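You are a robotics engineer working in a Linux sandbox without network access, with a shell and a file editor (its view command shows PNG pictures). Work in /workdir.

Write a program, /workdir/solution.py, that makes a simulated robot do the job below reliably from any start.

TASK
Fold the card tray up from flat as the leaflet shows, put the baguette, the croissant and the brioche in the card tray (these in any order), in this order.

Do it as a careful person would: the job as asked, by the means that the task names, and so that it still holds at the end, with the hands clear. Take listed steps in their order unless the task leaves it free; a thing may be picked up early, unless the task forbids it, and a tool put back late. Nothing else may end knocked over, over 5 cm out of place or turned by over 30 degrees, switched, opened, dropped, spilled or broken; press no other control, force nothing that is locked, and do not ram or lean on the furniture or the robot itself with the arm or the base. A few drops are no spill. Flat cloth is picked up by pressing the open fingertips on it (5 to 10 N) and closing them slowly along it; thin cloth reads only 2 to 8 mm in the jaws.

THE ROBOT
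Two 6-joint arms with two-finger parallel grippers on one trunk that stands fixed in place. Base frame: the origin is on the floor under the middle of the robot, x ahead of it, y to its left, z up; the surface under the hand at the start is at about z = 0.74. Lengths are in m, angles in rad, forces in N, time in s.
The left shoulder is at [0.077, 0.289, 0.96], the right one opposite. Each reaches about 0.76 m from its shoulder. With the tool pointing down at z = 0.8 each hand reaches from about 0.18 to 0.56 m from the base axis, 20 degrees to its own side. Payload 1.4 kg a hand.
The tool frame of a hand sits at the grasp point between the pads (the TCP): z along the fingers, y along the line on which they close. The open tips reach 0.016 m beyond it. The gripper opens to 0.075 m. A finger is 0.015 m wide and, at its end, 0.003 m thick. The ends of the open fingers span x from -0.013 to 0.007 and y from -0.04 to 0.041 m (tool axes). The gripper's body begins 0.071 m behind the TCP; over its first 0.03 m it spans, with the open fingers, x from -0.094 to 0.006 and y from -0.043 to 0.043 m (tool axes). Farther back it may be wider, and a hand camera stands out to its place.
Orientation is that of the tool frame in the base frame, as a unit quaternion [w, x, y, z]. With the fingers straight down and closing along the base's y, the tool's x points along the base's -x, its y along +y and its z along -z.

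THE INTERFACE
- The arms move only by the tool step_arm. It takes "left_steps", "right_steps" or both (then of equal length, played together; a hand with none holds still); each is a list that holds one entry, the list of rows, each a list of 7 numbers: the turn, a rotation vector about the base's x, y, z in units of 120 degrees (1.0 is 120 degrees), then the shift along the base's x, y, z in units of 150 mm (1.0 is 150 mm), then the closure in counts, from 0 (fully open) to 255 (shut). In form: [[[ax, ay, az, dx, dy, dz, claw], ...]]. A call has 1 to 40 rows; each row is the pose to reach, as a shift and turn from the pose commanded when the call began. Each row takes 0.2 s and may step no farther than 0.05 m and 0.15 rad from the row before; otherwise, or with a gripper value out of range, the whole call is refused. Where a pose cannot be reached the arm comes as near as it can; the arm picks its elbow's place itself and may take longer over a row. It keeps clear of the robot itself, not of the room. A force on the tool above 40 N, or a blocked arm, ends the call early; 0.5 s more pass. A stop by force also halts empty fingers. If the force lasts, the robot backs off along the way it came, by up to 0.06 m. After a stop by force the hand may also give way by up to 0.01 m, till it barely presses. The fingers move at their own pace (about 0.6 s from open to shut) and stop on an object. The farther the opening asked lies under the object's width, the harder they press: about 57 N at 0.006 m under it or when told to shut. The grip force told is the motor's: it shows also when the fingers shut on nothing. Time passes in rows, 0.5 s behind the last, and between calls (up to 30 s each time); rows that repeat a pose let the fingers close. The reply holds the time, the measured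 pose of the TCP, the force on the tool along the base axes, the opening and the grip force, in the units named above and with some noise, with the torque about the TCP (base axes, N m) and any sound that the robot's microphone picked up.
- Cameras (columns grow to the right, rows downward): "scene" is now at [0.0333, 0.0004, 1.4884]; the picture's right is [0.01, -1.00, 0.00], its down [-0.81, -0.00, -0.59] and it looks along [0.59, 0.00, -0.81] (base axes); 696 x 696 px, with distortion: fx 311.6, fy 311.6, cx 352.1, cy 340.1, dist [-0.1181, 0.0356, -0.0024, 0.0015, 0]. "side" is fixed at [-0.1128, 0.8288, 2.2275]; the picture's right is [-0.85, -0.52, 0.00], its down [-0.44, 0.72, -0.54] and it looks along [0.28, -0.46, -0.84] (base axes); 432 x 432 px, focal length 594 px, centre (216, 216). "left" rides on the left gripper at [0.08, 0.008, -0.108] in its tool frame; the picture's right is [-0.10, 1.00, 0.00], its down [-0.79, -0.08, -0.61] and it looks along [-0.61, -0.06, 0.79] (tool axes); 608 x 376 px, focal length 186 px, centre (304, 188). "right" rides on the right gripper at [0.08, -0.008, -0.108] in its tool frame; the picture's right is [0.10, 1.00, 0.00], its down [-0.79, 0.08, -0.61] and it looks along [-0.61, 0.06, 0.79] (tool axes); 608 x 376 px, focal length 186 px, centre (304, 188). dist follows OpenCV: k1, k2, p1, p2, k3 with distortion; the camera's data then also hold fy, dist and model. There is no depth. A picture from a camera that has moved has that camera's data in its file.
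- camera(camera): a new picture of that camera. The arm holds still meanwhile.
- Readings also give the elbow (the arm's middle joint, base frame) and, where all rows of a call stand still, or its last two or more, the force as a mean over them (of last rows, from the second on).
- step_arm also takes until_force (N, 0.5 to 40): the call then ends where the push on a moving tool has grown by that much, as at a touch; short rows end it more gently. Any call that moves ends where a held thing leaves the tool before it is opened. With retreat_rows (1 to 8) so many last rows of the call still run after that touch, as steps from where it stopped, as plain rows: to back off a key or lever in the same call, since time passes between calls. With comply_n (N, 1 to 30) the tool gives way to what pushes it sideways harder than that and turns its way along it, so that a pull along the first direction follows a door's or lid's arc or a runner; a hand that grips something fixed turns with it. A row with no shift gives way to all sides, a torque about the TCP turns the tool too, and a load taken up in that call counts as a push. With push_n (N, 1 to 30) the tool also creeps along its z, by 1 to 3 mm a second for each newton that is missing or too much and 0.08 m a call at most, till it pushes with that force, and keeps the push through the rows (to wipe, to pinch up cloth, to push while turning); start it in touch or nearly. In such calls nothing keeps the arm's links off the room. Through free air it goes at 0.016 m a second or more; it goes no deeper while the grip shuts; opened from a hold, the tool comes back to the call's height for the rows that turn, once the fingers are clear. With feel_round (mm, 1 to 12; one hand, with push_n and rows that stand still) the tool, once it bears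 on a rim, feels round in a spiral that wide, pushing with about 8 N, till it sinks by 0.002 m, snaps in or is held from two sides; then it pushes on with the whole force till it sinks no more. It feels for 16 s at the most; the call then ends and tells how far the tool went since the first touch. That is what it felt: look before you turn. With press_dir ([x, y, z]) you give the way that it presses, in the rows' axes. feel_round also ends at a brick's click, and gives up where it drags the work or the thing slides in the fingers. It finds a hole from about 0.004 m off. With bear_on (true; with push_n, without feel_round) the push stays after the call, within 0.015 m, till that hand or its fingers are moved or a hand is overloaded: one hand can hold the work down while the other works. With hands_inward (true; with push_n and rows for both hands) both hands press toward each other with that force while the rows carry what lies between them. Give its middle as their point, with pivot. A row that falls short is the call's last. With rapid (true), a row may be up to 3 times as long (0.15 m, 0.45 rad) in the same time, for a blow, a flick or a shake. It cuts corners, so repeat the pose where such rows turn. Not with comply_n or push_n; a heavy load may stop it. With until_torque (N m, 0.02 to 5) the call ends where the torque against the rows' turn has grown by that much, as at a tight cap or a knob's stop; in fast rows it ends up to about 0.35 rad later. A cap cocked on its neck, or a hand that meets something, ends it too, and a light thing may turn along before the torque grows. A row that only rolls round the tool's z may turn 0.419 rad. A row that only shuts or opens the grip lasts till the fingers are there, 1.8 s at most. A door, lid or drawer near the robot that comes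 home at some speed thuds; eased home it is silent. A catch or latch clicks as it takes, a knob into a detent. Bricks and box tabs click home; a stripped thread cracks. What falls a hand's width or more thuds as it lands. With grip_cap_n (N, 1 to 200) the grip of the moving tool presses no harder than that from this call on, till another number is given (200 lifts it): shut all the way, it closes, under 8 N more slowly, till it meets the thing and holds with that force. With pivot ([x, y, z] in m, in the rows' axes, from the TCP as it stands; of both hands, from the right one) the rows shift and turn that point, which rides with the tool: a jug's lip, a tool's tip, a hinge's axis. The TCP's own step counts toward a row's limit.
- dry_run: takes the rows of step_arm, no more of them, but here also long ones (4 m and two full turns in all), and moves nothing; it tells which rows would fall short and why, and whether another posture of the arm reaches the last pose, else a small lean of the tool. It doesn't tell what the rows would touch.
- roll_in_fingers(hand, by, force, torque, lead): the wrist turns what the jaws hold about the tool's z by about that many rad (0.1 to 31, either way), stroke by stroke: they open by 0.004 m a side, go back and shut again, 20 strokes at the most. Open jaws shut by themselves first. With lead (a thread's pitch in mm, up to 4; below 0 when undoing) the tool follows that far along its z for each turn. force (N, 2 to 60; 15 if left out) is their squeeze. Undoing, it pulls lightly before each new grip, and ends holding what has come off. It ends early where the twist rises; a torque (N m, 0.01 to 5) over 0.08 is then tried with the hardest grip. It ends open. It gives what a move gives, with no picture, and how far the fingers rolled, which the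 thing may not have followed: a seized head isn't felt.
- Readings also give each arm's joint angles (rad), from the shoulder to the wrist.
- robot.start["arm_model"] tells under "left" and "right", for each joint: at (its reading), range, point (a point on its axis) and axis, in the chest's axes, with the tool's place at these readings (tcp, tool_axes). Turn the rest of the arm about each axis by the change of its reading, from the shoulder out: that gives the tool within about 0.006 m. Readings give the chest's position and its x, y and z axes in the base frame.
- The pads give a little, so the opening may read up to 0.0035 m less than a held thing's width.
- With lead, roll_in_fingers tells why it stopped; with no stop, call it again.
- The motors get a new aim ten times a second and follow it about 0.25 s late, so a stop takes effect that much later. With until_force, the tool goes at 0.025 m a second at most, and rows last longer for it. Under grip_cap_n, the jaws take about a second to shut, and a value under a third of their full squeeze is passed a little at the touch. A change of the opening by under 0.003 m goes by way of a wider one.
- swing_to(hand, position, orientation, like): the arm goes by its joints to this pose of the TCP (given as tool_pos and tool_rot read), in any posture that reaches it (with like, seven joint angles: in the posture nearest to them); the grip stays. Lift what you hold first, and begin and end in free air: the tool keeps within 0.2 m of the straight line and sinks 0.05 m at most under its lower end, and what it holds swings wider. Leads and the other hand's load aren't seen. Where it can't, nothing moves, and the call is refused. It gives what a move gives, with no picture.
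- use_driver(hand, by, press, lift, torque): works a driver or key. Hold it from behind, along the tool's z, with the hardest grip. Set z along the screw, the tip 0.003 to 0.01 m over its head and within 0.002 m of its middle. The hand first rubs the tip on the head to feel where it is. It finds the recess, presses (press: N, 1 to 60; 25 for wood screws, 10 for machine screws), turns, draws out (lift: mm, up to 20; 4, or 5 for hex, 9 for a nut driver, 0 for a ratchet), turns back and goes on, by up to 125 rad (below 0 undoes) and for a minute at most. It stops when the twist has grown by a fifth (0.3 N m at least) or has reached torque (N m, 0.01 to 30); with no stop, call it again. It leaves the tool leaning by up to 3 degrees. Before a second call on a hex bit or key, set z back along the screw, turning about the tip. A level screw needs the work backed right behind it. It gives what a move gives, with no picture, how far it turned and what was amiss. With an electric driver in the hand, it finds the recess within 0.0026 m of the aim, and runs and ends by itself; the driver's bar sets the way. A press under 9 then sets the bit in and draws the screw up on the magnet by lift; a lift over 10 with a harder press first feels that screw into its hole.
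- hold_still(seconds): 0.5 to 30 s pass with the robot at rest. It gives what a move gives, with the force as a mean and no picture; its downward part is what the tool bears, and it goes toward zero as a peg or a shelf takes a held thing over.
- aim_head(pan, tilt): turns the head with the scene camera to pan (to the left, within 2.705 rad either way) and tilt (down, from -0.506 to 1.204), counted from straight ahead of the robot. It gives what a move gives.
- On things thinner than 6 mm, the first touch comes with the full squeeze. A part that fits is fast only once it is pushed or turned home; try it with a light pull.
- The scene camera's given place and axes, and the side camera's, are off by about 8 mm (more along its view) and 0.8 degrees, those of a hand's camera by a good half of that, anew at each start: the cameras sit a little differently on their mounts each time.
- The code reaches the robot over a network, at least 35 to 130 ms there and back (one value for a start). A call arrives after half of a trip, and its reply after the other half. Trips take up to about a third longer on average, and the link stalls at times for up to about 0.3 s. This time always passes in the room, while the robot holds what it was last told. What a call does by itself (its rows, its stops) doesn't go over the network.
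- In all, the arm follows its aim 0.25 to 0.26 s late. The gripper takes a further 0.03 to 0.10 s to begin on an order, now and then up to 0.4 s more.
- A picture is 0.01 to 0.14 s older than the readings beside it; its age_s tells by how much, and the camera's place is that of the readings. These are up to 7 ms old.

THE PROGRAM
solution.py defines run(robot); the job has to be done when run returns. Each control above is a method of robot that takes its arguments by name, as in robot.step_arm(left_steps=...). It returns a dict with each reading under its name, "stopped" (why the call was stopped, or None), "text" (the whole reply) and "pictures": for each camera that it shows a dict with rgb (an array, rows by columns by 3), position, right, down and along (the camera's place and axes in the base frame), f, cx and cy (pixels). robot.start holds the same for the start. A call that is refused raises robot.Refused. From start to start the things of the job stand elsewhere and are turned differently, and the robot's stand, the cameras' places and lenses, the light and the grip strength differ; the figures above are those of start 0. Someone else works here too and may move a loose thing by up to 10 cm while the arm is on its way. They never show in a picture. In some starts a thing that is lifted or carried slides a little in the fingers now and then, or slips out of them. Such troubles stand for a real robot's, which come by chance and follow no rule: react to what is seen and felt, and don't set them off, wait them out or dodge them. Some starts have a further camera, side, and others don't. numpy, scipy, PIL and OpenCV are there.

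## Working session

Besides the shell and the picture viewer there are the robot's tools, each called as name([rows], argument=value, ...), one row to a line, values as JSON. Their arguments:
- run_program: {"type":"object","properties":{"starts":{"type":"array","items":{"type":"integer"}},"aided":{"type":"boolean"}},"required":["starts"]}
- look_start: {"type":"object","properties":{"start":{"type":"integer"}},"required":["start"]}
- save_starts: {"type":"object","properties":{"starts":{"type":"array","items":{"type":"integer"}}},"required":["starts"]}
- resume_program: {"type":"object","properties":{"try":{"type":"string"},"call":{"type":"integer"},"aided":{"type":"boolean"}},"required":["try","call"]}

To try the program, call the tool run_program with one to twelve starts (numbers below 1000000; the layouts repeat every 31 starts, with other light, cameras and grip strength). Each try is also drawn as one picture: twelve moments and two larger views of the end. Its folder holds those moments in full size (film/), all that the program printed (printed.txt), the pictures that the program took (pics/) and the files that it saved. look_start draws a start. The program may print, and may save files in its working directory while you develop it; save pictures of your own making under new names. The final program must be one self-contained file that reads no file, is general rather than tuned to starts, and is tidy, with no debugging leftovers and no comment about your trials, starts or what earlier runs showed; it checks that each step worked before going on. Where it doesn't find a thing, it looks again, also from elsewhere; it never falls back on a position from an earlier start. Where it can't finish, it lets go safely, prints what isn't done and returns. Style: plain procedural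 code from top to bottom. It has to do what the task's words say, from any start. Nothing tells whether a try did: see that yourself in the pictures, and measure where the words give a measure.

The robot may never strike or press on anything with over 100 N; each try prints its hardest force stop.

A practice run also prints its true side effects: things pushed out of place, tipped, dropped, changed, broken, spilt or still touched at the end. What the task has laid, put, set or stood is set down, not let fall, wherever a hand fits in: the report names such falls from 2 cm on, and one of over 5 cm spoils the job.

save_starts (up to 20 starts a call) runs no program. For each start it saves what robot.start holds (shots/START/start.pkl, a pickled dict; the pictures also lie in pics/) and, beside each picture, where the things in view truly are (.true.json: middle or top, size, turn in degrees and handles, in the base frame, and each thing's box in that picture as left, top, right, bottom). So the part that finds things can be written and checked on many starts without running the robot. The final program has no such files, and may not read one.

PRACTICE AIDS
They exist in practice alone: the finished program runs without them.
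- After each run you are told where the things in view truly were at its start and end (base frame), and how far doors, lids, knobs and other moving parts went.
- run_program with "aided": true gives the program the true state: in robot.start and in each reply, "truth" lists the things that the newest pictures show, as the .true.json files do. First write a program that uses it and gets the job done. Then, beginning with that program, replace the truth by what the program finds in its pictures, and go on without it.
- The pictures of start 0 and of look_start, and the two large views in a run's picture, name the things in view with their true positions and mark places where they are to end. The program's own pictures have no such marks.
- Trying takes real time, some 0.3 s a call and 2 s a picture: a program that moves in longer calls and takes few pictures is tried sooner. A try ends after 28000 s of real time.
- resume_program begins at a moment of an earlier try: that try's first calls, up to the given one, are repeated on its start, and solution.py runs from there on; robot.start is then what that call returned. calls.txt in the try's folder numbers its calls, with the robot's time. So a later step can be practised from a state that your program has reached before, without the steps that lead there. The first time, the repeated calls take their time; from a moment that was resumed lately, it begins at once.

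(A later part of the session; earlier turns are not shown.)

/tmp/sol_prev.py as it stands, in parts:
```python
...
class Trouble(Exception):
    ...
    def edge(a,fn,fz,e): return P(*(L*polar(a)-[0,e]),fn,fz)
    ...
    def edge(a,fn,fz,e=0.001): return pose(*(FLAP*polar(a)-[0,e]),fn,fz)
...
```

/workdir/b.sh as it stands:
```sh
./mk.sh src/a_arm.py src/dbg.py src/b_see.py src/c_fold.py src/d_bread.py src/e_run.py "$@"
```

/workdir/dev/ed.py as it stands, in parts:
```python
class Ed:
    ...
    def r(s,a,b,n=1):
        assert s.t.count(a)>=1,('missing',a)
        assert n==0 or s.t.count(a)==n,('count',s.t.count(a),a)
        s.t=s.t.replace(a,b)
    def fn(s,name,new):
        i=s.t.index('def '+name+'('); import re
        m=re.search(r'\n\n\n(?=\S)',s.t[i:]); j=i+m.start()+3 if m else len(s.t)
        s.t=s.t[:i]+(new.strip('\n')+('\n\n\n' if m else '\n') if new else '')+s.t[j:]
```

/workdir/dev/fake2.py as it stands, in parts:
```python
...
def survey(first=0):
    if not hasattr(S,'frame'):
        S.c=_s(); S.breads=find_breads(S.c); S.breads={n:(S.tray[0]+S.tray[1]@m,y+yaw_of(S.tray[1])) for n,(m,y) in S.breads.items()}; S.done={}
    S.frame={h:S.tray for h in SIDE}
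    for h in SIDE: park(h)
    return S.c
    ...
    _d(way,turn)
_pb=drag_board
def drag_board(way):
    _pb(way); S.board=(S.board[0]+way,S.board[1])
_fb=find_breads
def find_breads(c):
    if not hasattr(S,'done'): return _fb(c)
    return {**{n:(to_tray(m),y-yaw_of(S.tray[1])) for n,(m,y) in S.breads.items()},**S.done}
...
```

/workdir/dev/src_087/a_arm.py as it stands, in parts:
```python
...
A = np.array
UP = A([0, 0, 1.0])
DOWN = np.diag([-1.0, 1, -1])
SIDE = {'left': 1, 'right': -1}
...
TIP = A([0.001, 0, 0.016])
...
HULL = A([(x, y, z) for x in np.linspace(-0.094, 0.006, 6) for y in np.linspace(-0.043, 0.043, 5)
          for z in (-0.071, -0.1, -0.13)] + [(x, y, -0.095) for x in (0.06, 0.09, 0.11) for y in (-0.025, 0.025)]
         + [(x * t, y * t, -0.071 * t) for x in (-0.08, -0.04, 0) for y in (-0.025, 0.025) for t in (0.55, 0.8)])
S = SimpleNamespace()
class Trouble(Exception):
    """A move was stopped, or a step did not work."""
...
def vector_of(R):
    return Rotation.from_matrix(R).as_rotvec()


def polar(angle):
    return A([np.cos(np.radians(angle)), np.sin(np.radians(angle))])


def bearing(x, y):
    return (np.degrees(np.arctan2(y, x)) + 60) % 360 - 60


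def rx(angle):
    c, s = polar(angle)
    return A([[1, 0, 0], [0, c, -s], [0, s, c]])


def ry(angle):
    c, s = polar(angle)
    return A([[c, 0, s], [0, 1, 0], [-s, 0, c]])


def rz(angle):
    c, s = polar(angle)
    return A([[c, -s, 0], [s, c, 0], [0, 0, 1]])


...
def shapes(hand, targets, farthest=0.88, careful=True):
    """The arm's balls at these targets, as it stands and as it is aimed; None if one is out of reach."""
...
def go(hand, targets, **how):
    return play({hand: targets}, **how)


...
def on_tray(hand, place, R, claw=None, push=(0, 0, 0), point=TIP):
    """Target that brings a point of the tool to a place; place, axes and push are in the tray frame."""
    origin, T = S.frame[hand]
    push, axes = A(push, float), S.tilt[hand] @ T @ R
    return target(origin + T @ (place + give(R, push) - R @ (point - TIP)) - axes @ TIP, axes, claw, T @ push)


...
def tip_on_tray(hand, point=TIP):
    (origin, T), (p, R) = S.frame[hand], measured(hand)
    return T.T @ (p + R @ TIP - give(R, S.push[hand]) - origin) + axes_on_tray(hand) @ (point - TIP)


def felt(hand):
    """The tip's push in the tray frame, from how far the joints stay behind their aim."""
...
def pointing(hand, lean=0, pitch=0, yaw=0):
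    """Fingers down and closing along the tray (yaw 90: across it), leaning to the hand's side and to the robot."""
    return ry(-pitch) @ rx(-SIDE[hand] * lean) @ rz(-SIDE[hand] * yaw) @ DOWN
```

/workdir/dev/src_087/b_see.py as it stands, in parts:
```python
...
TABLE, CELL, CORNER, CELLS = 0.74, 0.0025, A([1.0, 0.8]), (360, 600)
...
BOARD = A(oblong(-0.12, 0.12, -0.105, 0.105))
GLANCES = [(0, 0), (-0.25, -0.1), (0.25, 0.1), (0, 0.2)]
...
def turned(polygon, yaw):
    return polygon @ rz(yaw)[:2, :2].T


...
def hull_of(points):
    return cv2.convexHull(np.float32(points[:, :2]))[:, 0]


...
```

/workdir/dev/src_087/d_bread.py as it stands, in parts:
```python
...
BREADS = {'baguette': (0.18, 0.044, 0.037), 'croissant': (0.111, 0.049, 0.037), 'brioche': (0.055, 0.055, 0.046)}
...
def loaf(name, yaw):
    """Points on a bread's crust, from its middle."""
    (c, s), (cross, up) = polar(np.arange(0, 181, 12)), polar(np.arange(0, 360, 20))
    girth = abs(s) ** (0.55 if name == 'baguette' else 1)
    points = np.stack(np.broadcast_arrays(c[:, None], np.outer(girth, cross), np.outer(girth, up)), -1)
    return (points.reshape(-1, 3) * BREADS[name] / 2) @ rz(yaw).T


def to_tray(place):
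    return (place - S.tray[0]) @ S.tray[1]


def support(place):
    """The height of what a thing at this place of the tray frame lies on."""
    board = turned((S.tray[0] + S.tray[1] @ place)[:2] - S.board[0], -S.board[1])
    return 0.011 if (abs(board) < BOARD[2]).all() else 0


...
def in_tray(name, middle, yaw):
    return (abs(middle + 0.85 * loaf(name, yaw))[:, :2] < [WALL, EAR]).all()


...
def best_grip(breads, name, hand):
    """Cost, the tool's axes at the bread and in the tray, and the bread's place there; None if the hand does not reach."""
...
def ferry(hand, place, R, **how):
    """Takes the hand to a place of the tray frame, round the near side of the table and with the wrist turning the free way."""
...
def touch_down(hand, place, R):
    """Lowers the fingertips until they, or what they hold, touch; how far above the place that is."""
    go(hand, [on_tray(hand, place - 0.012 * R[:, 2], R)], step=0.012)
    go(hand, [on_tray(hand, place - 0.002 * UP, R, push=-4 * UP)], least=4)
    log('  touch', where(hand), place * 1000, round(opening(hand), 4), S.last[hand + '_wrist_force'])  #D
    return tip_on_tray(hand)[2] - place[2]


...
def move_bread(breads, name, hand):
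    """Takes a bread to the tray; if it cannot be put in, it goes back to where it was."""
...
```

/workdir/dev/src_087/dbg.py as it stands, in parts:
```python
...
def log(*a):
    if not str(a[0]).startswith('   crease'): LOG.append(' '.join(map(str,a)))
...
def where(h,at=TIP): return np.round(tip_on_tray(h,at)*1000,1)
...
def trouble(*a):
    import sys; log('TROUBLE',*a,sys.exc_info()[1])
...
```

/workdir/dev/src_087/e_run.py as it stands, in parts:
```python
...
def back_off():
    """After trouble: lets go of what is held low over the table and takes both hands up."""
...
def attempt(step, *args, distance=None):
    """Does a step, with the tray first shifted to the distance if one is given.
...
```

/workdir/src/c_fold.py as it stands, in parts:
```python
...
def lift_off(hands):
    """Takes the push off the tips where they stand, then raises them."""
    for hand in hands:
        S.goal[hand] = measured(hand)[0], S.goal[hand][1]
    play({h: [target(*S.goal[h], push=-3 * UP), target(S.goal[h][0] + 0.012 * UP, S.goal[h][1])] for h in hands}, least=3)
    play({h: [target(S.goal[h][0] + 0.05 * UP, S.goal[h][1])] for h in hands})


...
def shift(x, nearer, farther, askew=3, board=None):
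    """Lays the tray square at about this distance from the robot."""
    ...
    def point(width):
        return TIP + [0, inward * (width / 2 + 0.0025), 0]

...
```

```bash
cd /workdir; python3 - <<'E'
import sys,re; sys.path.insert(0,'dev')
from ed import Ed
with Ed('c_fold.py') as e:
    e.fn('drag_board','''
def push_board(way):
    """Pushes the bread board by its edge with the open fingertips, as nearly this way as they keep it straight.

    Tells whether a hand reaches that edge.
    """
    (middle, yaw), heading = S.board, bearing(*way)
    side = int(round((heading - yaw) / 90))
    normal = yaw + 90 * side
    along = polar(np.clip(heading, normal - 18, normal + 18))
    start = middle - along * (BOARD[2][side % 2] / (along @ polar(normal)) + 0.03)
    ends = [to_tray(np.r_[start + length * along, TABLE]) for length in (0, 0.03 + way @ along)]
    T, options = S.tray[1], []
    push = T.T @ np.r_[4 * along, 0]
    for hand, (flip, pitch), roll in product(SIDE, ((0, 0), (0, 15), (0, -12), (0, 30), (180, 32), (180, 42)), (0, 4, -4)):
        R = T.T @ rz(normal) @ ry(-pitch) @ rx(roll) @ rz(180 - flip) @ DOWN
        targets = [on_tray(hand, end + z * UP, R, push=push) for end in ends for z in (0, 0.09)]
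        if shapes(hand, targets, 0.92, False) is not None:
            options.append((abs(pitch - 5) + 3 * abs(roll) + 10 * (hand == 'left'), hand, R))
    if not options:
        return False
    _, hand, R = min(options, key=lambda option: option[0])
    log('push', hand, _, way, ends)  #D
    ferry(hand, ends[0] + 0.1 * UP, R, step=0.04, twist=0.13)
    go(hand, [on_tray(hand, ends[0] + 0.03 * UP, R, 0)])
    above = touch_down(hand, ends[0], R)
    if above > 0.018:
        raise Trouble('the fingers do not get behind the bread board')
    start, end = (place + above * UP for place in ends)
    go(hand, [on_tray(hand, start + 0.005 * push, R, push=push / 2 - 4 * UP), on_tray(hand, end, R, push=push - 4 * UP)],
       step=0.008, least=2)
    log('  pushed', where(hand), felt(hand))  #D
    end = tip_on_tray(hand) - push * 0.004
    go(hand, [on_tray(hand, end, R), on_tray(hand, end + 0.1 * UP, R)], least=3)
    return True


def drag_board(way):
    """Slides the bread board under the shut fingertips, which press on a free part of its top and slip a little."""
    breads = [hull_of(middle + loaf(name, yaw)) for name, (middle, yaw) in find_breads(survey()).items()]
    (middle, yaw), way = S.board, np.r_[way, 0] @ S.tray[1]
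    along, centre = way / np.linalg.norm(way), to_tray(np.r_[middle, TABLE + 0.012])
    way, push, options = way + 0.025 * along, 12 * along - 21 * UP, []
    spots = product(*np.linspace(-1, 1, 9) * (BOARD[2][:, None] - 0.024))
    for spot, hand, lean, pitch in product(spots, SIDE, (0, 15, 30), (0, 15, 30)):
        place, R = to_tray(np.r_[middle + turned(A(spot), yaw), TABLE + 0.012]), pointing(hand, lean, pitch)
        low = [point[:2].tolist() for point in place + (np.vstack([HULL, TIP, -TIP]) - TIP) @ R.T if point[2] < 0.07]
        room = min([0.04] + [-cv2.pointPolygonTest(bread, point, True) for bread in breads for point in low])
        lever, ahead = abs(np.cross(place - centre, along)[2]), (place - centre) @ along
        if room > 0.018:
            options.append((12 * lever + 3 * max(ahead, 0) + (lean + pitch) / 90 - 60 * room, hand, place, R))
    for _, hand, place, R in sorted(options, key=lambda option: option[0]):
        targets = [on_tray(hand, end + z * UP, R, push=push * (z == 0)) for end in (place, place + way) for z in (0, 0.08)]
        if shapes(hand, targets, 0.86, False) is not None:
            break
    else:
        raise Trouble('the bread board is out of reach')
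    log('push on top', hand, _, way, place - centre, np.degrees(vector_of(R @ DOWN)).round())  #D
    ferry(hand, place + 0.08 * UP, R, step=0.04, twist=0.13)
    go(hand, [on_tray(hand, place + z * UP, R, 255) for z in (0.08, 0.03)], least=3)
    if touch_down(hand, place, R) > 0.018:
        raise Trouble('the fingers do not get onto the bread board')
    place = tip_on_tray(hand)
    go(hand, [on_tray(hand, place, R, push=push[2] * UP), on_tray(hand, place, R, push=push),
              on_tray(hand, place + way, R, push=push)], step=0.008, ramp=1.5)
    log('  pushed', tip_on_tray(hand) - place, felt(hand))  #D
    lift_off([hand])


def move_board(way):
    if S.board_home is None:
        S.board_home = S.board
    if not push_board(way):
        drag_board(way)
    survey()


def return_board():
    for _ in range(6):
        if S.board_home is None or np.linalg.norm(S.board_home[0] - S.board[0]) < 0.025:
            return
        move_board(S.board_home[0] - S.board[0])
    raise Trouble('the bread board is not back in its place')
''')
    e.r('''        if S.board_home is None:
            S.board_home = S.board
        drag_board(A([0, -lack]))
''','''        move_board(A([0, -lack]))
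''')
    e.fn('clear_up','''
def clear_up():
    """Draws the finished tray well onto the table and within reach of the bread, and out of the board's place."""
    shift(max(0.385, S.edge + 0.11), 0.015, 0.02, 10, S.board_home)
''')
with Ed('d_bread.py') as e:
    e.fn('load','''
def load():
    """Puts the breads in the tray one by one, and draws the board nearer for those that are too far away.

    It looks anew before each, and from elsewhere if it finds none to take.
    """
    tries, glance = {name: k / 2 for k, name in enumerate(BREADS)}, 0
    for _ in range(18):
        breads = find_breads(survey(glance))
        S.missing = [name for name in BREADS if name not in breads or not in_tray(name, *breads[name])]
        waiting = [name for name in S.missing if name in breads]
        grips = {(name, hand): best_grip(breads, name, hand) for name, hand in product(waiting, SIDE)}
        costs = {key: grip[0] + 2 * tries[key[0]] + (key[1] == 'left') / 4 for key, grip in grips.items() if grip}
        too_far = max([0] + [(S.tray[0] + S.tray[1] @ breads[name][0])[0] - 0.61 for name in waiting if support(breads[name][0])])
        glance = 0 if costs or too_far > 0.04 else glance + 1
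        if not S.missing or glance == len(GLANCES):
            return
        try:
            if too_far > 0.04 and min(costs.values(), default=np.inf) > 5.5:
                move_board(A([-too_far, -0.01]))
            elif costs:
                name, hand = min(costs, key=costs.get)
                tries[name] += 1
                log('BREAD', name, hand)  #D
                move_bread(breads, name, hand)
        except (Trouble, S.robot.Refused):
            trouble()  #D
            back_off()
''')
with Ed('e_run.py') as e:
    e.r('''        attempt(clear_up)
        load()
''','''        for step in (clear_up, return_board, load, return_board):
            attempt(step)
''')
E
python3 - <<'E'
t=open('/workdir/dev/fake2.py').read()
i=t.index('_pb=drag_board'); j=t.index('_fb=find_breads')
t=t[:i]+'''_pb=move_board
def move_board(way):
    _pb(way); S.board=(S.board[0]+way,S.board[1])
    S.breads={n:(m+np.r_[way,0],y) for n,(m,y) in S.breads.items()}
'''+t[j:]
open('/workdir/dev/fake2.py','w').write(t)
E
./b.sh; python3 dev/fake2.py 27 5 23 4 15 2>&1 | cut -c1-460; python3 dev/fake2.py 5 27 | cut -c1-200
```

```text
27 Done: the tray is folded and the breads are in it.
   edge 0.36 [0.47 0.3 ] ['1.11', '1.66', '-0.15', '0.22', '0.3', '0.21', '0.21'] 239 502 ['push on top right -0.8409181489642588 [ 0.0353 -0.2626  0.  ', 'push right 27 [0.   0.24] [array([ 0.0629, -0.7008, -0.001 ]']
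5 Done: the tray is folded and the breads are in it.
   edge 0.36 [0.47 0.03] ['1.11', '1.63', '-0.15', '0.22', '0.22', '0.21', '0.21', '1.2'] 232 489 ['push on top right -1.7965070946762802 [-0.2019 -0.0114  0.  ', 'push right 27 [0.177 0.01 ] [array([-0.0885, -0.3186, -0.001']
23 Done: the tray is folded and the breads are in it.
   edge 0.34 [0.45 0.22] ['1.4', '0.9', '-0.15', '0.22', '0.8', '0.21', '0.21'] 228 471 ['push left 37 [ 0.   -0.14] [array([ 0.0058, -0.1929, -0.001 ', 'push right 5 [0.   0.14] [array([ 0.0262, -0.5712, -0.001 ])']
4 Done: the tray is folded and the breads are in it.
   edge 0.31 [0.42 0.13] ['1.4', '0.86', '1.11', '-0.15', '0.22', '0.3', '0.21', '0.21', '1.32'] 240 504 ['push right 5 [ 0.   -0.05] [array([-0.0126, -0.2453, -0.001 ', 'push right 17 [0.   0.05] [array([ 0.1218, -0.5051, -0.001 ]']
15 Done: the tray is folded and the breads are in it.
   edge 0.30 [0.41 0.03] ['1.4', '0.83', '1.11', '-0.15', '0.22', '0.3', '0.21', '0.21', '1.45'] 225 469 []
5 Done: the tray is folded and the breads are in it.
   edge 0.36 [0.47 0.03] ['1.11', '1.63', '-0.15', '0.22', '0.22', '0.21', '0.21', '1.2'] 232 489 ['push on top right -1.7965070946762802 [-0.2019 -0.0114  0.  ', 'push right 27 [0.177 0.01 ] [array([
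  option baguette right 2.35 [  0.1 106.   -8.  -18. ] [  0.  90. -16. -18.]
  option brioche right 5.28 [  1.8   0.  -48.    0. ] [  0.  90. -40.   0.]
BREAD baguette right
  option baguette right 2.35 [  0.1 106.   -8.  -18. ] [  0.  90. -16. -18.]
  option brioche right 5.28 [  1.8   0.  -48.    0. ] [  0.  90. -40.   0.]
  option croissant right 1.8 [  0. -56. -24.  12.] [  0.  90. -24.   0.]
  option brioche right 0.07 [  0. 100.   0.   0.] [ 0.1 90.   0.   0. ]
BREAD brioche right
  option brioche right 0.07 [  0. 100.   0.   0.] [ 0.1 90.   0.   0. ]
  option croissant right 1.8 [  0. -56. -24.  12.] [  0.  90. -24.   0.]
BREAD croissant right
  option croissant right 1.8 [  0. -56. -24.  12.] [  0.  90. -24.   0.]
27 Done: the tray is folded and the breads are in it.
   edge 0.36 [0.47 0.3 ] ['1.11', '1.66', '-0.15', '0.22', '0.3', '0.21', '0.21'] 239 502 ['push on top right -0.8409181489642588 [ 0.0353 -0.2626  0.  ', 'push right 27 [0.   0.24] [array([ 0.0629, -
  option baguette left 1.42 [  0. -21. -32.   0.] [  0.  90. -32.   0.]
  option croissant left 2.22 [  0. -25. -40.   0.] [  0  90 -40   0]
  option brioche left 0.54 [ 0. 80. 16. -6.] [ 0 90 16 -6]
BREAD baguette left
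  option baguette left 1.42 [  0. -21. -32.   0.] [  0.  90. -32.   0.]
  option croissant left 2.22 [  0. -25. -40.   0.] [  0  90 -40   0]
  option brioche left 0.54 [ 0. 80. 16. -6.] [ 0 90 16 -6]
BREAD brioche left
  option brioche left 0.54 [ 0. 80. 16. -6.] [ 0 90 16 -6]
  option croissant left 2.22 [  0. -25. -40.   0.] [  0  90 -40   0]
BREAD croissant left
  option croissant left 2.22 [  0. -25. -40.   0.] [  0  90 -40   0]
```

```bash
cd /workdir; python3 - <<'E'
import sys,re; sys.path.insert(0,'dev')
from ed import Ed
with Ed('c_fold.py') as e:
    e.fn('return_board','''
def return_board():
    for tolerance in (0.025, 0.025, 0.025, 0.03, 0.035, 0.04):
        if S.board_home is None or np.linalg.norm(S.board_home[0] - S.board[0]) < tolerance:
            return
        move_board(S.board_home[0] - S.board[0])
    raise Trouble('the bread board is not back in its place')
''')
E
./b.sh; python3 dev/fake2.py 23 9 12 14 17 2>&1 | cut -c1-200; cp -r src dev/src_091
```

```text
23 Done: the tray is folded and the breads are in it.
   edge 0.34 [0.45 0.22] ['1.4', '0.9', '-0.15', '0.22', '0.8', '0.21', '0.21'] 228 471 ['push left 37 [ 0.   -0.14] [array([ 0.0058, -0.1929, -0.001 ', 'push right 5 [0.   0.14] [array([ 0.0262, -0.5
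9 Done: the tray is folded and the breads are in it.
   edge 0.25 [0.38 0.08] ['1.11', '0.87', '1.11', '-0.15', '0.22', '0.55', '0.46', '0.21', '1.82'] 226 467 []
12 Done: the tray is folded and the breads are in it.
   edge 0.26 [0.38 0.07] ['1.11', '0.86', '1.11', '-0.15', '0.22', '0.3', '0.21', '0.21', '1.82'] 226 469 []
14 Done: the tray is folded and the breads are in it.
   edge 0.24 [0.38 0.05] ['1.11', '0.86', '1.11', '-0.15', '0.22', '0.3', '0.21', '0.21', '1.83'] 226 466 []
17 Done: the tray is folded and the breads are in it.
   edge 0.25 [0.38 0.03] ['1.4', '0.83', '1.11', '-0.15', '0.22', '0.3', '0.21', '0.21', '1.85'] 227 474 []
```

run_program(starts=[3,23,5,27,6,9,12,14,15,17,18,21], aided=true)

```text
start 3: the program ran to its end; ended at 1864 s after 1720 calls; force stops 1, the hardest at 40 N; side effects: none; picture: runs/091_start3/film.png
truly, at the start (base frame, m): card tray middle [0.419, 0.308, 0.741], turned -104.0 degrees; baguette middle [0.431, -0.199, 0.77], turned 0.0 degrees; card tray inside top [0.423, 0.307, 0.742], turned -104.0 degrees; croissant middle [0.606, -0.2, 0.771], turned 0.0 degrees; brioche middle [0.516, -0.23, 0.78], turned 0.0 degrees; card tray right wall top middle [0.381, 0.155, 0.741], turned to 0.0 degrees (shut 90.0, open 0.0); card tray right outer wall middle [0.387, 0.179, 0.741], turned to 0.0 degrees (shut 90.0, open 0.0); card tray right inner wall middle [0.376, 0.132, 0.741], turned to 0.0 degrees (shut 90.0, open 0.0); card tray right front ear middle [0.278, 0.19, 0.741], turned to 0.0 degrees (shut 90.0, open 0.0); card tray right back ear middle [0.49, 0.138, 0.741], turned to 0.0 degrees (shut 90.0, open 0.0); card tray front wall middle [0.312, 0.334, 0.741], turned to 0.0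 degrees (shut 90.0, open 0.0); card tray back wall middle [0.526, 0.281, 0.741], turned to 0.0 degrees (shut 90.0, open 0.0); card tray left outer wall middle [0.451, 0.437, 0.741], turned to 0.0 degrees (shut 90.0, open 0.0); card tray left wall top middle [0.457, 0.461, 0.741], turned to 0.0 degrees (shut 90.0, open 0.0); card tray left front ear middle [0.349, 0.478, 0.741], turned to 0.0 degrees (shut 90.0, open 0.0); card tray left back ear middle [0.56, 0.426, 0.741], turned to 0.0 degrees (shut 90.0, open 0.0)
truly, at the end (base frame, m): card tray middle [0.383, 0.139, 0.742], turned -90.0 degrees; baguette middle [0.431, -0.199, 0.77], turned 0.0 degrees; card tray inside top [0.387, 0.139, 0.743], turned -90.0 degrees; croissant middle [0.606, -0.2, 0.771], turned 0.0 degrees; brioche middle [0.516, -0.23, 0.78], turned 0.0 degrees; card tray right wall top middle [0.383, 0.03, 0.785], turned to 88.0 degrees (shut 90.0, open 0.0); card tray right inner wall middle [0.383, 0.033, 0.764], turned to 91.1 degrees (shut 90.0, open 0.0); card tray right outer wall middle [0.383, 0.028, 0.763], turned to 89.3 degrees (shut 90.0, open 0.0); card tray right front ear middle [0.333, 0.031, 0.765], turned to 89.6 degrees (shut 90.0, open 0.0); card tray right back ear middle [0.434, 0.03, 0.764], turned to 89.7 degrees (shut 90.0, open 0.0); card tray front wall middle [0.293, 0.139, 0.764], turned to 85.2 degrees (shut 90.0, open 0.0); card tray back wall middle [0.473, 0.139, 0.764], turned to 86.4 degrees (shut 90.0, open 0.0); card tray left back ear middle [0.434, 0.254, 0.766], turned to 79.9 degrees (shut 90.0, open 0.0); card tray left front ear middle [0.301, 0.287, 0.765], turned to 10.8 degrees (shut 90.0, open 0.0); card tray left inner wall middle [0.383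, 0.32, 0.745], turned to 14.2 degrees (shut 90.0, open 0.0); card tray left outer wall middle [0.383, 0.272, 0.742], turned to -3.1 degrees (shut 90.0, open 0.0)
truly, parts that move: card tray right wall top turns from 90 (shut) to 0 (open) degrees: 0 at the start, -0.5 to 124.7 on the way, 88 at the end; card tray right outer wall turns from 90 (shut) to 0 (open) degrees: 0 at the start, -0.1 to 90.4 on the way, 89.3 at the end; card tray right inner wall turns from 90 (shut) to 0 (open) degrees: 0 at the start, -6.1 to 106.8 on the way, 91.1 at the end; card tray right front ear turns from 90 (shut) to 0 (open) degrees: 0 at the start, -9.7 to 172 on the way, 89.6 at the end; card tray right back ear turns from 90 (shut) to 0 (open) degrees: 0 at the start, -17.1 to 166.2 on the way, 89.7 at the end; card tray front wall turns from 90 (shut) to 0 (open) degrees: 0 at the start, 0 to 142 on the way, 85.2 at the end; card tray back wall turns from 90 (shut) to 0 (open) degrees: 0 at the start, 0 to 144.9 on the way, 86.4 at the end; card tray left outer wall turns from 90 (shut) to 0 (open) degrees: 0 at the start, -18.2 to 0.9 on the way, -3.1 at the end
Not done: the tray is not folded; the baguette was not seen in the tray; the croissant was not seen in the tray; the brioche was not seen in the tray; an end flap does not come up

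start 23: the program ran to its end; ended at 894 s after 785 calls; force stops 0; side effects: none; picture: runs/091_start23/film.png
truly, at the start (base frame, m): card tray middle [0.502, 0.284, 0.741], turned -98.0 degrees; baguette middle [0.501, -0.147, 0.77], turned 98.0 degrees; card tray inside top [0.506, 0.283, 0.742], turned -98.0 degrees; croissant middle [0.477, 0.026, 0.771], turned 98.0 degrees; brioche middle [0.519, -0.058, 0.78], turned 98.0 degrees; card tray right front ear middle [0.374, 0.152, 0.741], turned to 0.0 degrees (shut 90.0, open 0.0); card tray front wall middle [0.392, 0.299, 0.741], turned to 0.0 degrees (shut 90.0, open 0.0); card tray right outer wall middle [0.484, 0.152, 0.741], turned to 0.0 degrees (shut 90.0, open 0.0); card tray right wall top middle [0.481, 0.128, 0.741], turned to 0.0 degrees (shut 90.0, open 0.0); card tray right inner wall middle [0.477, 0.104, 0.741], turned to 0.0 degrees (shut 90.0, open 0.0); card tray left front ear middle [0.414, 0.445, 0.741], turned to 0.0 degrees (shut 90.0, open 0.0); card tray right back ear middle [0.59, 0.122, 0.741], turned to 0.0 degrees (shut 90.0, open 0.0); card tray left outer wall middle [0.52, 0.416, 0.741], turned to 0.0 degrees (shut 90.0, open 0.0); card tray back wall middle [0.612, 0.269, 0.741], turned to 0.0 degrees (shut 90.0, open 0.0); card tray left wall top middle [0.523, 0.44, 0.741], turned to 0.0 degrees (shut 90.0, open 0.0); wooden bread board middle [0.489, -0.06, 0.746], turned 98.0 degrees
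truly, at the end (base frame, m): card tray middle [0.443, 0.217, 0.741], turned -91.0 degrees; baguette middle [0.481, 0.223, 0.76], turned -3.0 degrees; card tray inside top [0.447, 0.217, 0.742], turned -91.0 degrees; croissant middle [0.408, 0.269, 0.761], turned 173.0 degrees; brioche middle [0.408, 0.152, 0.77], turned 179.0 degrees; card tray left front ear middle [0.395, 0.326, 0.764], turned to 89.6 degrees (shut 90.0, open 0.0); card tray left wall top middle [0.445, 0.326, 0.785], turned to 88.6 degrees (shut 90.0, open 0.0); card tray left outer wall middle [0.445, 0.328, 0.763], turned to 89.3 degrees (shut 90.0, open 0.0); card tray left inner wall middle [0.445, 0.323, 0.763], turned to 90.4 degrees (shut 90.0, open 0.0); card tray front wall middle [0.353, 0.218, 0.763], turned to 85.9 degrees (shut 90.0, open 0.0); card tray left back ear middle [0.495, 0.325, 0.764], turned to 89.6 degrees (shut 90.0, open 0.0); card tray right front ear middle [0.391, 0.109, 0.764], turned to 89.6 degrees (shut 90.0, open 0.0)
truly, parts that move: card tray right front ear turns from 90 (shut) to 0 (open) degrees: 0 at the start, -10.2 to 151.5 on the way, 89.6 at the end; card tray front wall turns from 90 (shut) to 0 (open) degrees: 0 at the start, 0 to 142.3 on the way, 85.9 at the end; card tray right outer wall turns from 90 (shut) to 0 (open) degrees: 0 at the start, -0.1 to 90.5 on the way, 89.3 at the end; card tray right wall top turns from 90 (shut) to 0 (open) degrees: 0 at the start, -0.1 to 123.7 on the way, 87.8 at the end; card tray right inner wall turns from 90 (shut) to 0 (open) degrees: 0 at the start, -5.8 to 109.8 on the way, 91.2 at the end; card tray left front ear turns from 90 (shut) to 0 (open) degrees: 0 at the start, -11 to 169.9 on the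 way, 89.6 at the end; card tray right back ear turns from 90 (shut) to 0 (open) degrees: 0 at the start, -18 to 169.5 on the way, 89.6 at the end; card tray left outer wall turns from 90 (shut) to 0 (open) degrees: 0 at the start, -0.9 to 90.6 on the way, 89.3 at the end
Done: the tray is folded and the breads are in it.

start 5: the program ran to its end; ended at 960 s after 825 calls; force stops 6, the hardest at 43 N; side effects: bread board was pushed out of place; picture: runs/091_start5/film.png
truly, at the start (base frame, m): card tray middle [0.48, 0.07, 0.741], turned -83.0 degrees; baguette middle [0.619, -0.279, 0.77], turned 15.0 degrees; card tray inside top [0.484, 0.07, 0.742], turned -83.0 degrees; croissant middle [0.788, -0.234, 0.771], turned 15.0 degrees; brioche middle [0.71, -0.286, 0.78], turned 15.0 degrees; card tray front wall middle [0.37, 0.056, 0.741], turned to 0.0 degrees (shut 90.0, open 0.0); card tray right front ear middle [0.39, -0.091, 0.741], turned to 0.0 degrees (shut 90.0, open 0.0); card tray left front ear middle [0.354, 0.203, 0.741], turned to 0.0 degrees (shut 90.0, open 0.0); card tray right outer wall middle [0.496, -0.062, 0.741], turned to 0.0 degrees (shut 90.0, open 0.0); card tray left outer wall middle [0.464, 0.202, 0.741], turned to 0.0 degrees (shut 90.0, open 0.0); card tray right wall top middle [0.499, -0.086, 0.741], turned to 0.0 degrees (shut 90.0, open 0.0); card tray left wall top middle [0.461, 0.226, 0.741], turned to 0.0 degrees (shut 90.0, open 0.0); card tray right inner wall middle [0.502, -0.11, 0.741], turned to 0.0 degrees (shut 90.0, open 0.0); card tray left inner wall middle [0.458, 0.25, 0.741], turned to 0.0 degrees (shut 90.0, open 0.0); card tray back wall middle [0.59, 0.083, 0.741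], turned to 0.0 degrees (shut 90.0, open 0.0); card tray right back ear middle [0.606, -0.064, 0.741], turned to 0.0 degrees (shut 90.0, open 0.0)
truly, at the end (base frame, m): card tray middle [0.436, 0.034, 0.741], turned -89.0 degrees; baguette middle [0.481, 0.025, 0.76], turned 1.0 degrees; card tray inside top [0.44, 0.034, 0.742], turned -89.0 degrees; croissant middle [0.402, 0.081, 0.761], turned 11.0 degrees; brioche middle [0.396, -0.034, 0.77], turned 7.0 degrees; wooden bread board middle [0.514, -0.275, 0.746], turned 17.0 degrees; card tray right front ear middle [0.387, -0.076, 0.765], turned to 89.6 degrees (shut 90.0, open 0.0); card tray right wall top middle [0.438, -0.075, 0.785], turned to 90.5 degrees (shut 90.0, open 0.0); card tray right outer wall middle [0.438, -0.077, 0.763], turned to 89.3 degrees (shut 90.0, open 0.0); card tray right inner wall middle [0.438, -0.072, 0.763], turned to 88.6 degrees (shut 90.0, open 0.0); card tray right back ear middle [0.488, -0.074, 0.764], turned to 89.7 degrees (shut 90.0, open 0.0); card tray front wall middle [0.346, 0.033, 0.763], turned to 85.4 degrees (shut 90.0, open 0.0); card tray back wall middle [0.526, 0.035, 0.763], turned to 87.2 degrees (shut 90.0, open 0.0); card tray left front ear middle [0.384, 0.142, 0.765], turned to 89.6 degrees (shut 90.0, open 0.0); card tray left inner wall middle [0.435, 0.14, 0.763], turned to 90.0 degrees (shut 90.0, open 0.0); card tray left wall top middle [0.435, 0.142, 0.785], turned to 89.1 degrees (shut 90.0, open 0.0)
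truly, parts that move: card tray front wall turns from 90 (shut) to 0 (open) degrees: 0 at the start, 0 to 141.7 on the way, 85.4 at the end; card tray right front ear turns from 90 (shut) to 0 (open) degrees: 0 at the start, -9.1 to 160.1 on the way, 89.6 at the end; card tray left front ear turns from 90 (shut) to 0 (open) degrees: 0 at the start, -10.8 to 170.2 on the way, 89.6 at the end; card tray right outer wall turns from 90 (shut) to 0 (open) degrees: 0 at the start, -0.1 to 90.7 on the way, 89.3 at the end; card tray left outer wall turns from 90 (shut) to 0 (open) degrees: 0 at the start, -4.6 to 90.6 on the way, 89.3 at the end; card tray right wall top turns from 90 (shut) to 0 (open) degrees: 0 at the start, 0 to 137 on the way, 90.5 at the end; card tray left wall top turns from 90 (shut) to 0 (open) degrees: 0 at the start, -0.3 to 141.4 on the way, 89.1 at the end; card tray right inner wall turns from 90 (shut) to 0 (open) degrees: 0 at the start, -5.7 to 107.6 on the way, 88.6 at the end
Not done: stopped in row 5 (right hand): the force on the tool passed its limit at 43 N (the readings are from after the stop); the commanded pose is now the measured one

start 27: the program ran to its end; ended at 918 s after 773 calls; force stops 0; side effects: none; picture: runs/091_start27/film.png
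truly, at the start (base frame, m): card tray middle [0.529, 0.374, 0.741], turned 83.0 degrees; baguette middle [0.569, 0.08, 0.77], turned -112.0 degrees; card tray inside top [0.525, 0.374, 0.742], turned 83.0 degrees; croissant middle [0.504, -0.082, 0.771], turned -112.0 degrees; brioche middle [0.509, 0.012, 0.78], turned -112.0 degrees; card tray back wall middle [0.419, 0.387, 0.741], turned to 0.0 degrees (shut 90.0, open 0.0); card tray left back ear middle [0.402, 0.24, 0.741], turned to 0.0 degrees (shut 90.0, open 0.0); card tray left outer wall middle [0.512, 0.242, 0.741], turned to 0.0 degrees (shut 90.0, open 0.0); card tray left wall top middle [0.509, 0.218, 0.741], turned to 0.0 degrees (shut 90.0, open 0.0); card tray left inner wall middle [0.506, 0.194, 0.741], turned to 0.0 degrees (shut 90.0, open 0.0); card tray right back ear middle [0.439, 0.534, 0.741], turned to 0.0 degrees (shut 90.0, open 0.0); card tray right outer wall middle [0.546, 0.505, 0.741], turned to 0.0 degrees (shut 90.0, open 0.0); card tray right wall top middle [0.549, 0.53, 0.741], turned to 0.0 degrees (shut 90.0, open 0.0); card tray left front ear middle [0.619, 0.213, 0.741], turned to 0.0 degrees (shut 90.0, open 0.0); card tray front wall middle [0.639, 0.36, 0.741], turned to 0.0 degrees (shut 90.0, open 0.0); card tray right inner wall middle [0.552, 0.553, 0.741], turned to 0.0 degrees (shut 90.0, open 0.0)
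truly, at the end (base frame, m): card tray middle [0.442, 0.297, 0.741], turned 90.0 degrees; baguette middle [0.485, 0.298, 0.76], turned 0.0 degrees; card tray inside top [0.438, 0.297, 0.742], turned 90.0 degrees; croissant middle [0.412, 0.332, 0.761], turned -7.0 degrees; brioche middle [0.41, 0.233, 0.77], turned 139.0 degrees; card tray right back ear middle [0.393, 0.406, 0.764], turned to 89.6 degrees (shut 90.0, open 0.0); card tray right wall top middle [0.443, 0.406, 0.785], turned to 88.7 degrees (shut 90.0, open 0.0); card tray back wall middle [0.352, 0.298, 0.763], turned to 85.8 degrees (shut 90.0, open 0.0); card tray right outer wall middle [0.443, 0.408, 0.763], turned to 89.3 degrees (shut 90.0, open 0.0); card tray right inner wall middle [0.443, 0.403, 0.763], turned to 90.3 degrees (shut 90.0, open 0.0); card tray right front ear middle [0.493, 0.405, 0.763], turned to 89.7 degrees (shut 90.0, open 0.0); card tray left back ear middle [0.391, 0.189, 0.764], turned to 89.6 degrees (shut 90.0, open 0.0); card tray left wall top middle [0.441, 0.188, 0.785], turned to 88.2 degrees (shut 90.0, open 0.0); card tray front wall middle [0.532, 0.296, 0.763], turned to 87.9 degrees (shut 90.0, open 0.0); card tray left inner wall middle [0.441, 0.191, 0.764], turned to 90.9 degrees (shut 90.0, open 0.0); card tray left outer wall middle [0.441, 0.186, 0.763], turned to 89.3 degrees (shut 90.0, open 0.0)
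truly, parts that move: card tray back wall turns from 90 (shut) to 0 (open) degrees: 0 at the start, 0 to 142.5 on the way, 85.8 at the end; card tray left back ear turns from 90 (shut) to 0 (open) degrees: 0 at the start, -10.6 to 150.2 on the way, 89.6 at the end; card tray left outer wall turns from 90 (shut) to 0 (open) degrees: 0 at the start, -0.1 to 89.7 on the way, 89.3 at the end; card tray left wall top turns from 90 (shut) to 0 (open) degrees: 0 at the start, 0 to 120.1 on the way, 88.2 at the end; card tray left inner wall turns from 90 (shut) to 0 (open) degrees: 0 at the start, -6 to 107.8 on the way, 90.9 at the end; card tray right back ear turns from 90 (shut) to 0 (open) degrees: 0 at the start, -12.3 to 169 on the way, 89.6 at the end; card tray right outer wall turns from 90 (shut) to 0 (open) degrees: 0 at the start, -4.9 to 90.7 on the way, 89.3 at the end; card tray right wall top turns from 90 (shut) to 0 (open) degrees: 0 at the start, -0.2 to 140.5 on the way, 88.7 at the end
Done: the tray is folded and the breads are in it.

start 6: the program ran to its end; ended at 1014 s after 905 calls; force stops 0; side effects: none; picture: runs/091_start6/film.png
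truly, at the start (base frame, m): card tray middle [0.498, 0.243, 0.741], turned -65.0 degrees; baguette middle [0.4, -0.185, 0.77], turned 13.0 degrees; card tray inside top [0.502, 0.244, 0.742], turned -65.0 degrees; croissant middle [0.57, -0.146, 0.771], turned 13.0 degrees; brioche middle [0.49, -0.195, 0.78], turned 13.0 degrees; card tray front wall middle [0.398, 0.197, 0.741], turned to 0.0 degrees (shut 90.0, open 0.0); card tray left front ear middle [0.338, 0.332, 0.741], turned to 0.0 degrees (shut 90.0, open 0.0); card tray left outer wall middle [0.443, 0.364, 0.741], turned to 0.0 degrees (shut 90.0, open 0.0); card tray left wall top middle [0.433, 0.386, 0.741], turned to 0.0 degrees (shut 90.0, open 0.0); card tray left inner wall middle [0.423, 0.408, 0.741], turned to 0.0 degrees (shut 90.0, open 0.0); card tray right front ear middle [0.461, 0.063, 0.741], turned to 0.0 degrees (shut 90.0, open 0.0); card tray right outer wall middle [0.554, 0.122, 0.741], turned to 0.0 degrees (shut 90.0, open 0.0); card tray right wall top middle [0.564, 0.1, 0.741], turned to 0.0 degrees (shut 90.0, open 0.0); card tray back wall middle [0.599, 0.289, 0.741], turned to 0.0 degrees (shut 90.0, open 0.0); card tray right inner wall middle [0.574, 0.078, 0.741], turned to 0.0 degrees (shut 90.0, open 0.0); card tray left back ear middle [0.536, 0.423, 0.741], turned to 0.0 degrees (shut 90.0, open 0.0)
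truly, at the end (base frame, m): card tray middle [0.389, 0.097, 0.741], turned -91.0 degrees; baguette middle [0.43, 0.091, 0.76], turned 176.0 degrees; card tray inside top [0.393, 0.097, 0.742], turned -91.0 degrees; croissant middle [0.354, 0.137, 0.761], turned 6.0 degrees; brioche middle [0.352, 0.026, 0.77], turned 97.0 degrees; card tray left front ear middle [0.341, 0.207, 0.764], turned to 89.7 degrees (shut 90.0, open 0.0); card tray left wall top middle [0.391, 0.206, 0.785], turned to 89.9 degrees (shut 90.0, open 0.0); card tray left outer wall middle [0.391, 0.208, 0.763], turned to 89.3 degrees (shut 90.0, open 0.0); card tray left inner wall middle [0.391, 0.203, 0.763], turned to 89.2 degrees (shut 90.0, open 0.0); card tray left back ear middle [0.441, 0.205, 0.764], turned to 89.7 degrees (shut 90.0, open 0.0); card tray front wall middle [0.299, 0.099, 0.763], turned to 86.4 degrees (shut 90.0, open 0.0)
truly, parts that move: card tray front wall turns from 90 (shut) to 0 (open) degrees: 0 at the start, 0 to 141.9 on the way, 86.4 at the end; card tray left front ear turns from 90 (shut) to 0 (open) degrees: 0 at the start, -1.8 to 166.8 on the way, 89.7 at the end; card tray left outer wall turns from 90 (shut) to 0 (open) degrees: 0 at the start, -3.8 to 90.7 on the way, 89.3 at the end; card tray left wall top turns from 90 (shut) to 0 (open) degrees: 0 at the start, -0.3 to 131.4 on the way, 89.9 at the end; card tray left inner wall turns from 90 (shut) to 0 (open) degrees: 0 at the start, -6.7 to 108.9 on the way, 89.2 at the end; card tray right front ear turns from 90 (shut) to 0 (open) degrees: 0 at the start, -9.4 to 155.3 on the way, 89.7 at the end; card tray right outer wall turns from 90 (shut) to 0 (open) degrees: 0 at the start, -0.1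 to 90.6 on the way, 89.3 at the end; card tray right wall top turns from 90 (shut) to 0 (open) degrees: 0 at the start, -0.8 to 129.6 on the way, 89.5 at the end
Done: the tray is folded and the breads are in it.

start 9: the program ran to its end; ended at 94 s after 138 calls; force stops 0; side effects: card tray left side is still touched; picture: runs/091_start9/film.png
truly, at the start (base frame, m): card tray middle [0.427, 0.175, 0.741], turned -96.0 degrees; baguette middle [0.533, -0.173, 0.77], turned -158.0 degrees; card tray inside top [0.431, 0.174, 0.742], turned -96.0 degrees; croissant middle [0.371, -0.238, 0.771], turned -158.0 degrees; brioche middle [0.442, -0.177, 0.78], turned -158.0 degrees; card tray front wall middle [0.317, 0.187, 0.741], turned to 0.0 degrees (shut 90.0, open 0.0); card tray right front ear middle [0.303, 0.04, 0.741], turned to 0.0 degrees (shut 90.0, open 0.0); card tray right outer wall middle [0.413, 0.043, 0.741], turned to 0.0 degrees (shut 90.0, open 0.0); card tray right wall top middle [0.41, 0.019, 0.741], turned to 0.0 degrees (shut 90.0, open 0.0); card tray left front ear middle [0.335, 0.334, 0.741], turned to 0.0 degrees (shut 90.0, open 0.0); card tray left outer wall middle [0.442, 0.307, 0.741], turned to 0.0 degrees (shut 90.0, open 0.0); card tray right inner wall middle [0.407, -0.005, 0.741], turned to 0.0 degrees (shut 90.0, open 0.0); card tray left wall top middle [0.444, 0.331, 0.741], turned to 0.0 degrees (shut 90.0, open 0.0); card tray back wall middle [0.537, 0.163, 0.741], turned to 0.0 degrees (shut 90.0, open 0.0); card tray left inner wall middle [0.447, 0.355, 0.741], turned to 0.0 degrees (shut 90.0, open 0.0); card tray right back ear middle [0.519, 0.016, 0.741], turned to 0.0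 degrees (shut 90.0, open 0.0)
truly, at the end (base frame, m): card tray middle [0.366, 0.144, 0.741], turned -89.0 degrees; baguette middle [0.533, -0.173, 0.77], turned -158.0 degrees; card tray inside top [0.37, 0.144, 0.742], turned -89.0 degrees; croissant middle [0.371, -0.238, 0.771], turned -158.0 degrees; brioche middle [0.442, -0.177, 0.78], turned -158.0 degrees; card tray left front ear middle [0.259, 0.291, 0.755], turned to 10.4 degrees (shut 90.0, open 0.0); card tray left wall top middle [0.364, 0.302, 0.741], turned to 0.6 degrees (shut 90.0, open 0.0); card tray left inner wall middle [0.364, 0.326, 0.741], turned to -0.0 degrees (shut 90.0, open 0.0); card tray left outer wall middle [0.365, 0.277, 0.741], turned to -0.1 degrees (shut 90.0, open 0.0); card tray front wall middle [0.257, 0.143, 0.749], turned to 20.3 degrees (shut 90.0, open 0.0); card tray left back ear middle [0.474, 0.293, 0.741], turned to 0.1 degrees (shut 90.0, open 0.0); card tray back wall middle [0.477, 0.145, 0.741], turned to 0.1 degrees (shut 90.0, open 0.0); card tray right outer wall middle [0.367, 0.011, 0.741], turned to 0.0 degrees (shut 90.0, open 0.0); card tray right wall top middle [0.367, -0.013, 0.741], turned to 0.5 degrees (shut 90.0, open 0.0); card tray right inner wall middle [0.368, -0.037, 0.741], turned to -0.0 degrees (shut 90.0, open 0.0); card tray right back ear middle [0.476, -0.003, 0.741], turned to 0.0 degrees (shut 90.0, open 0.0)
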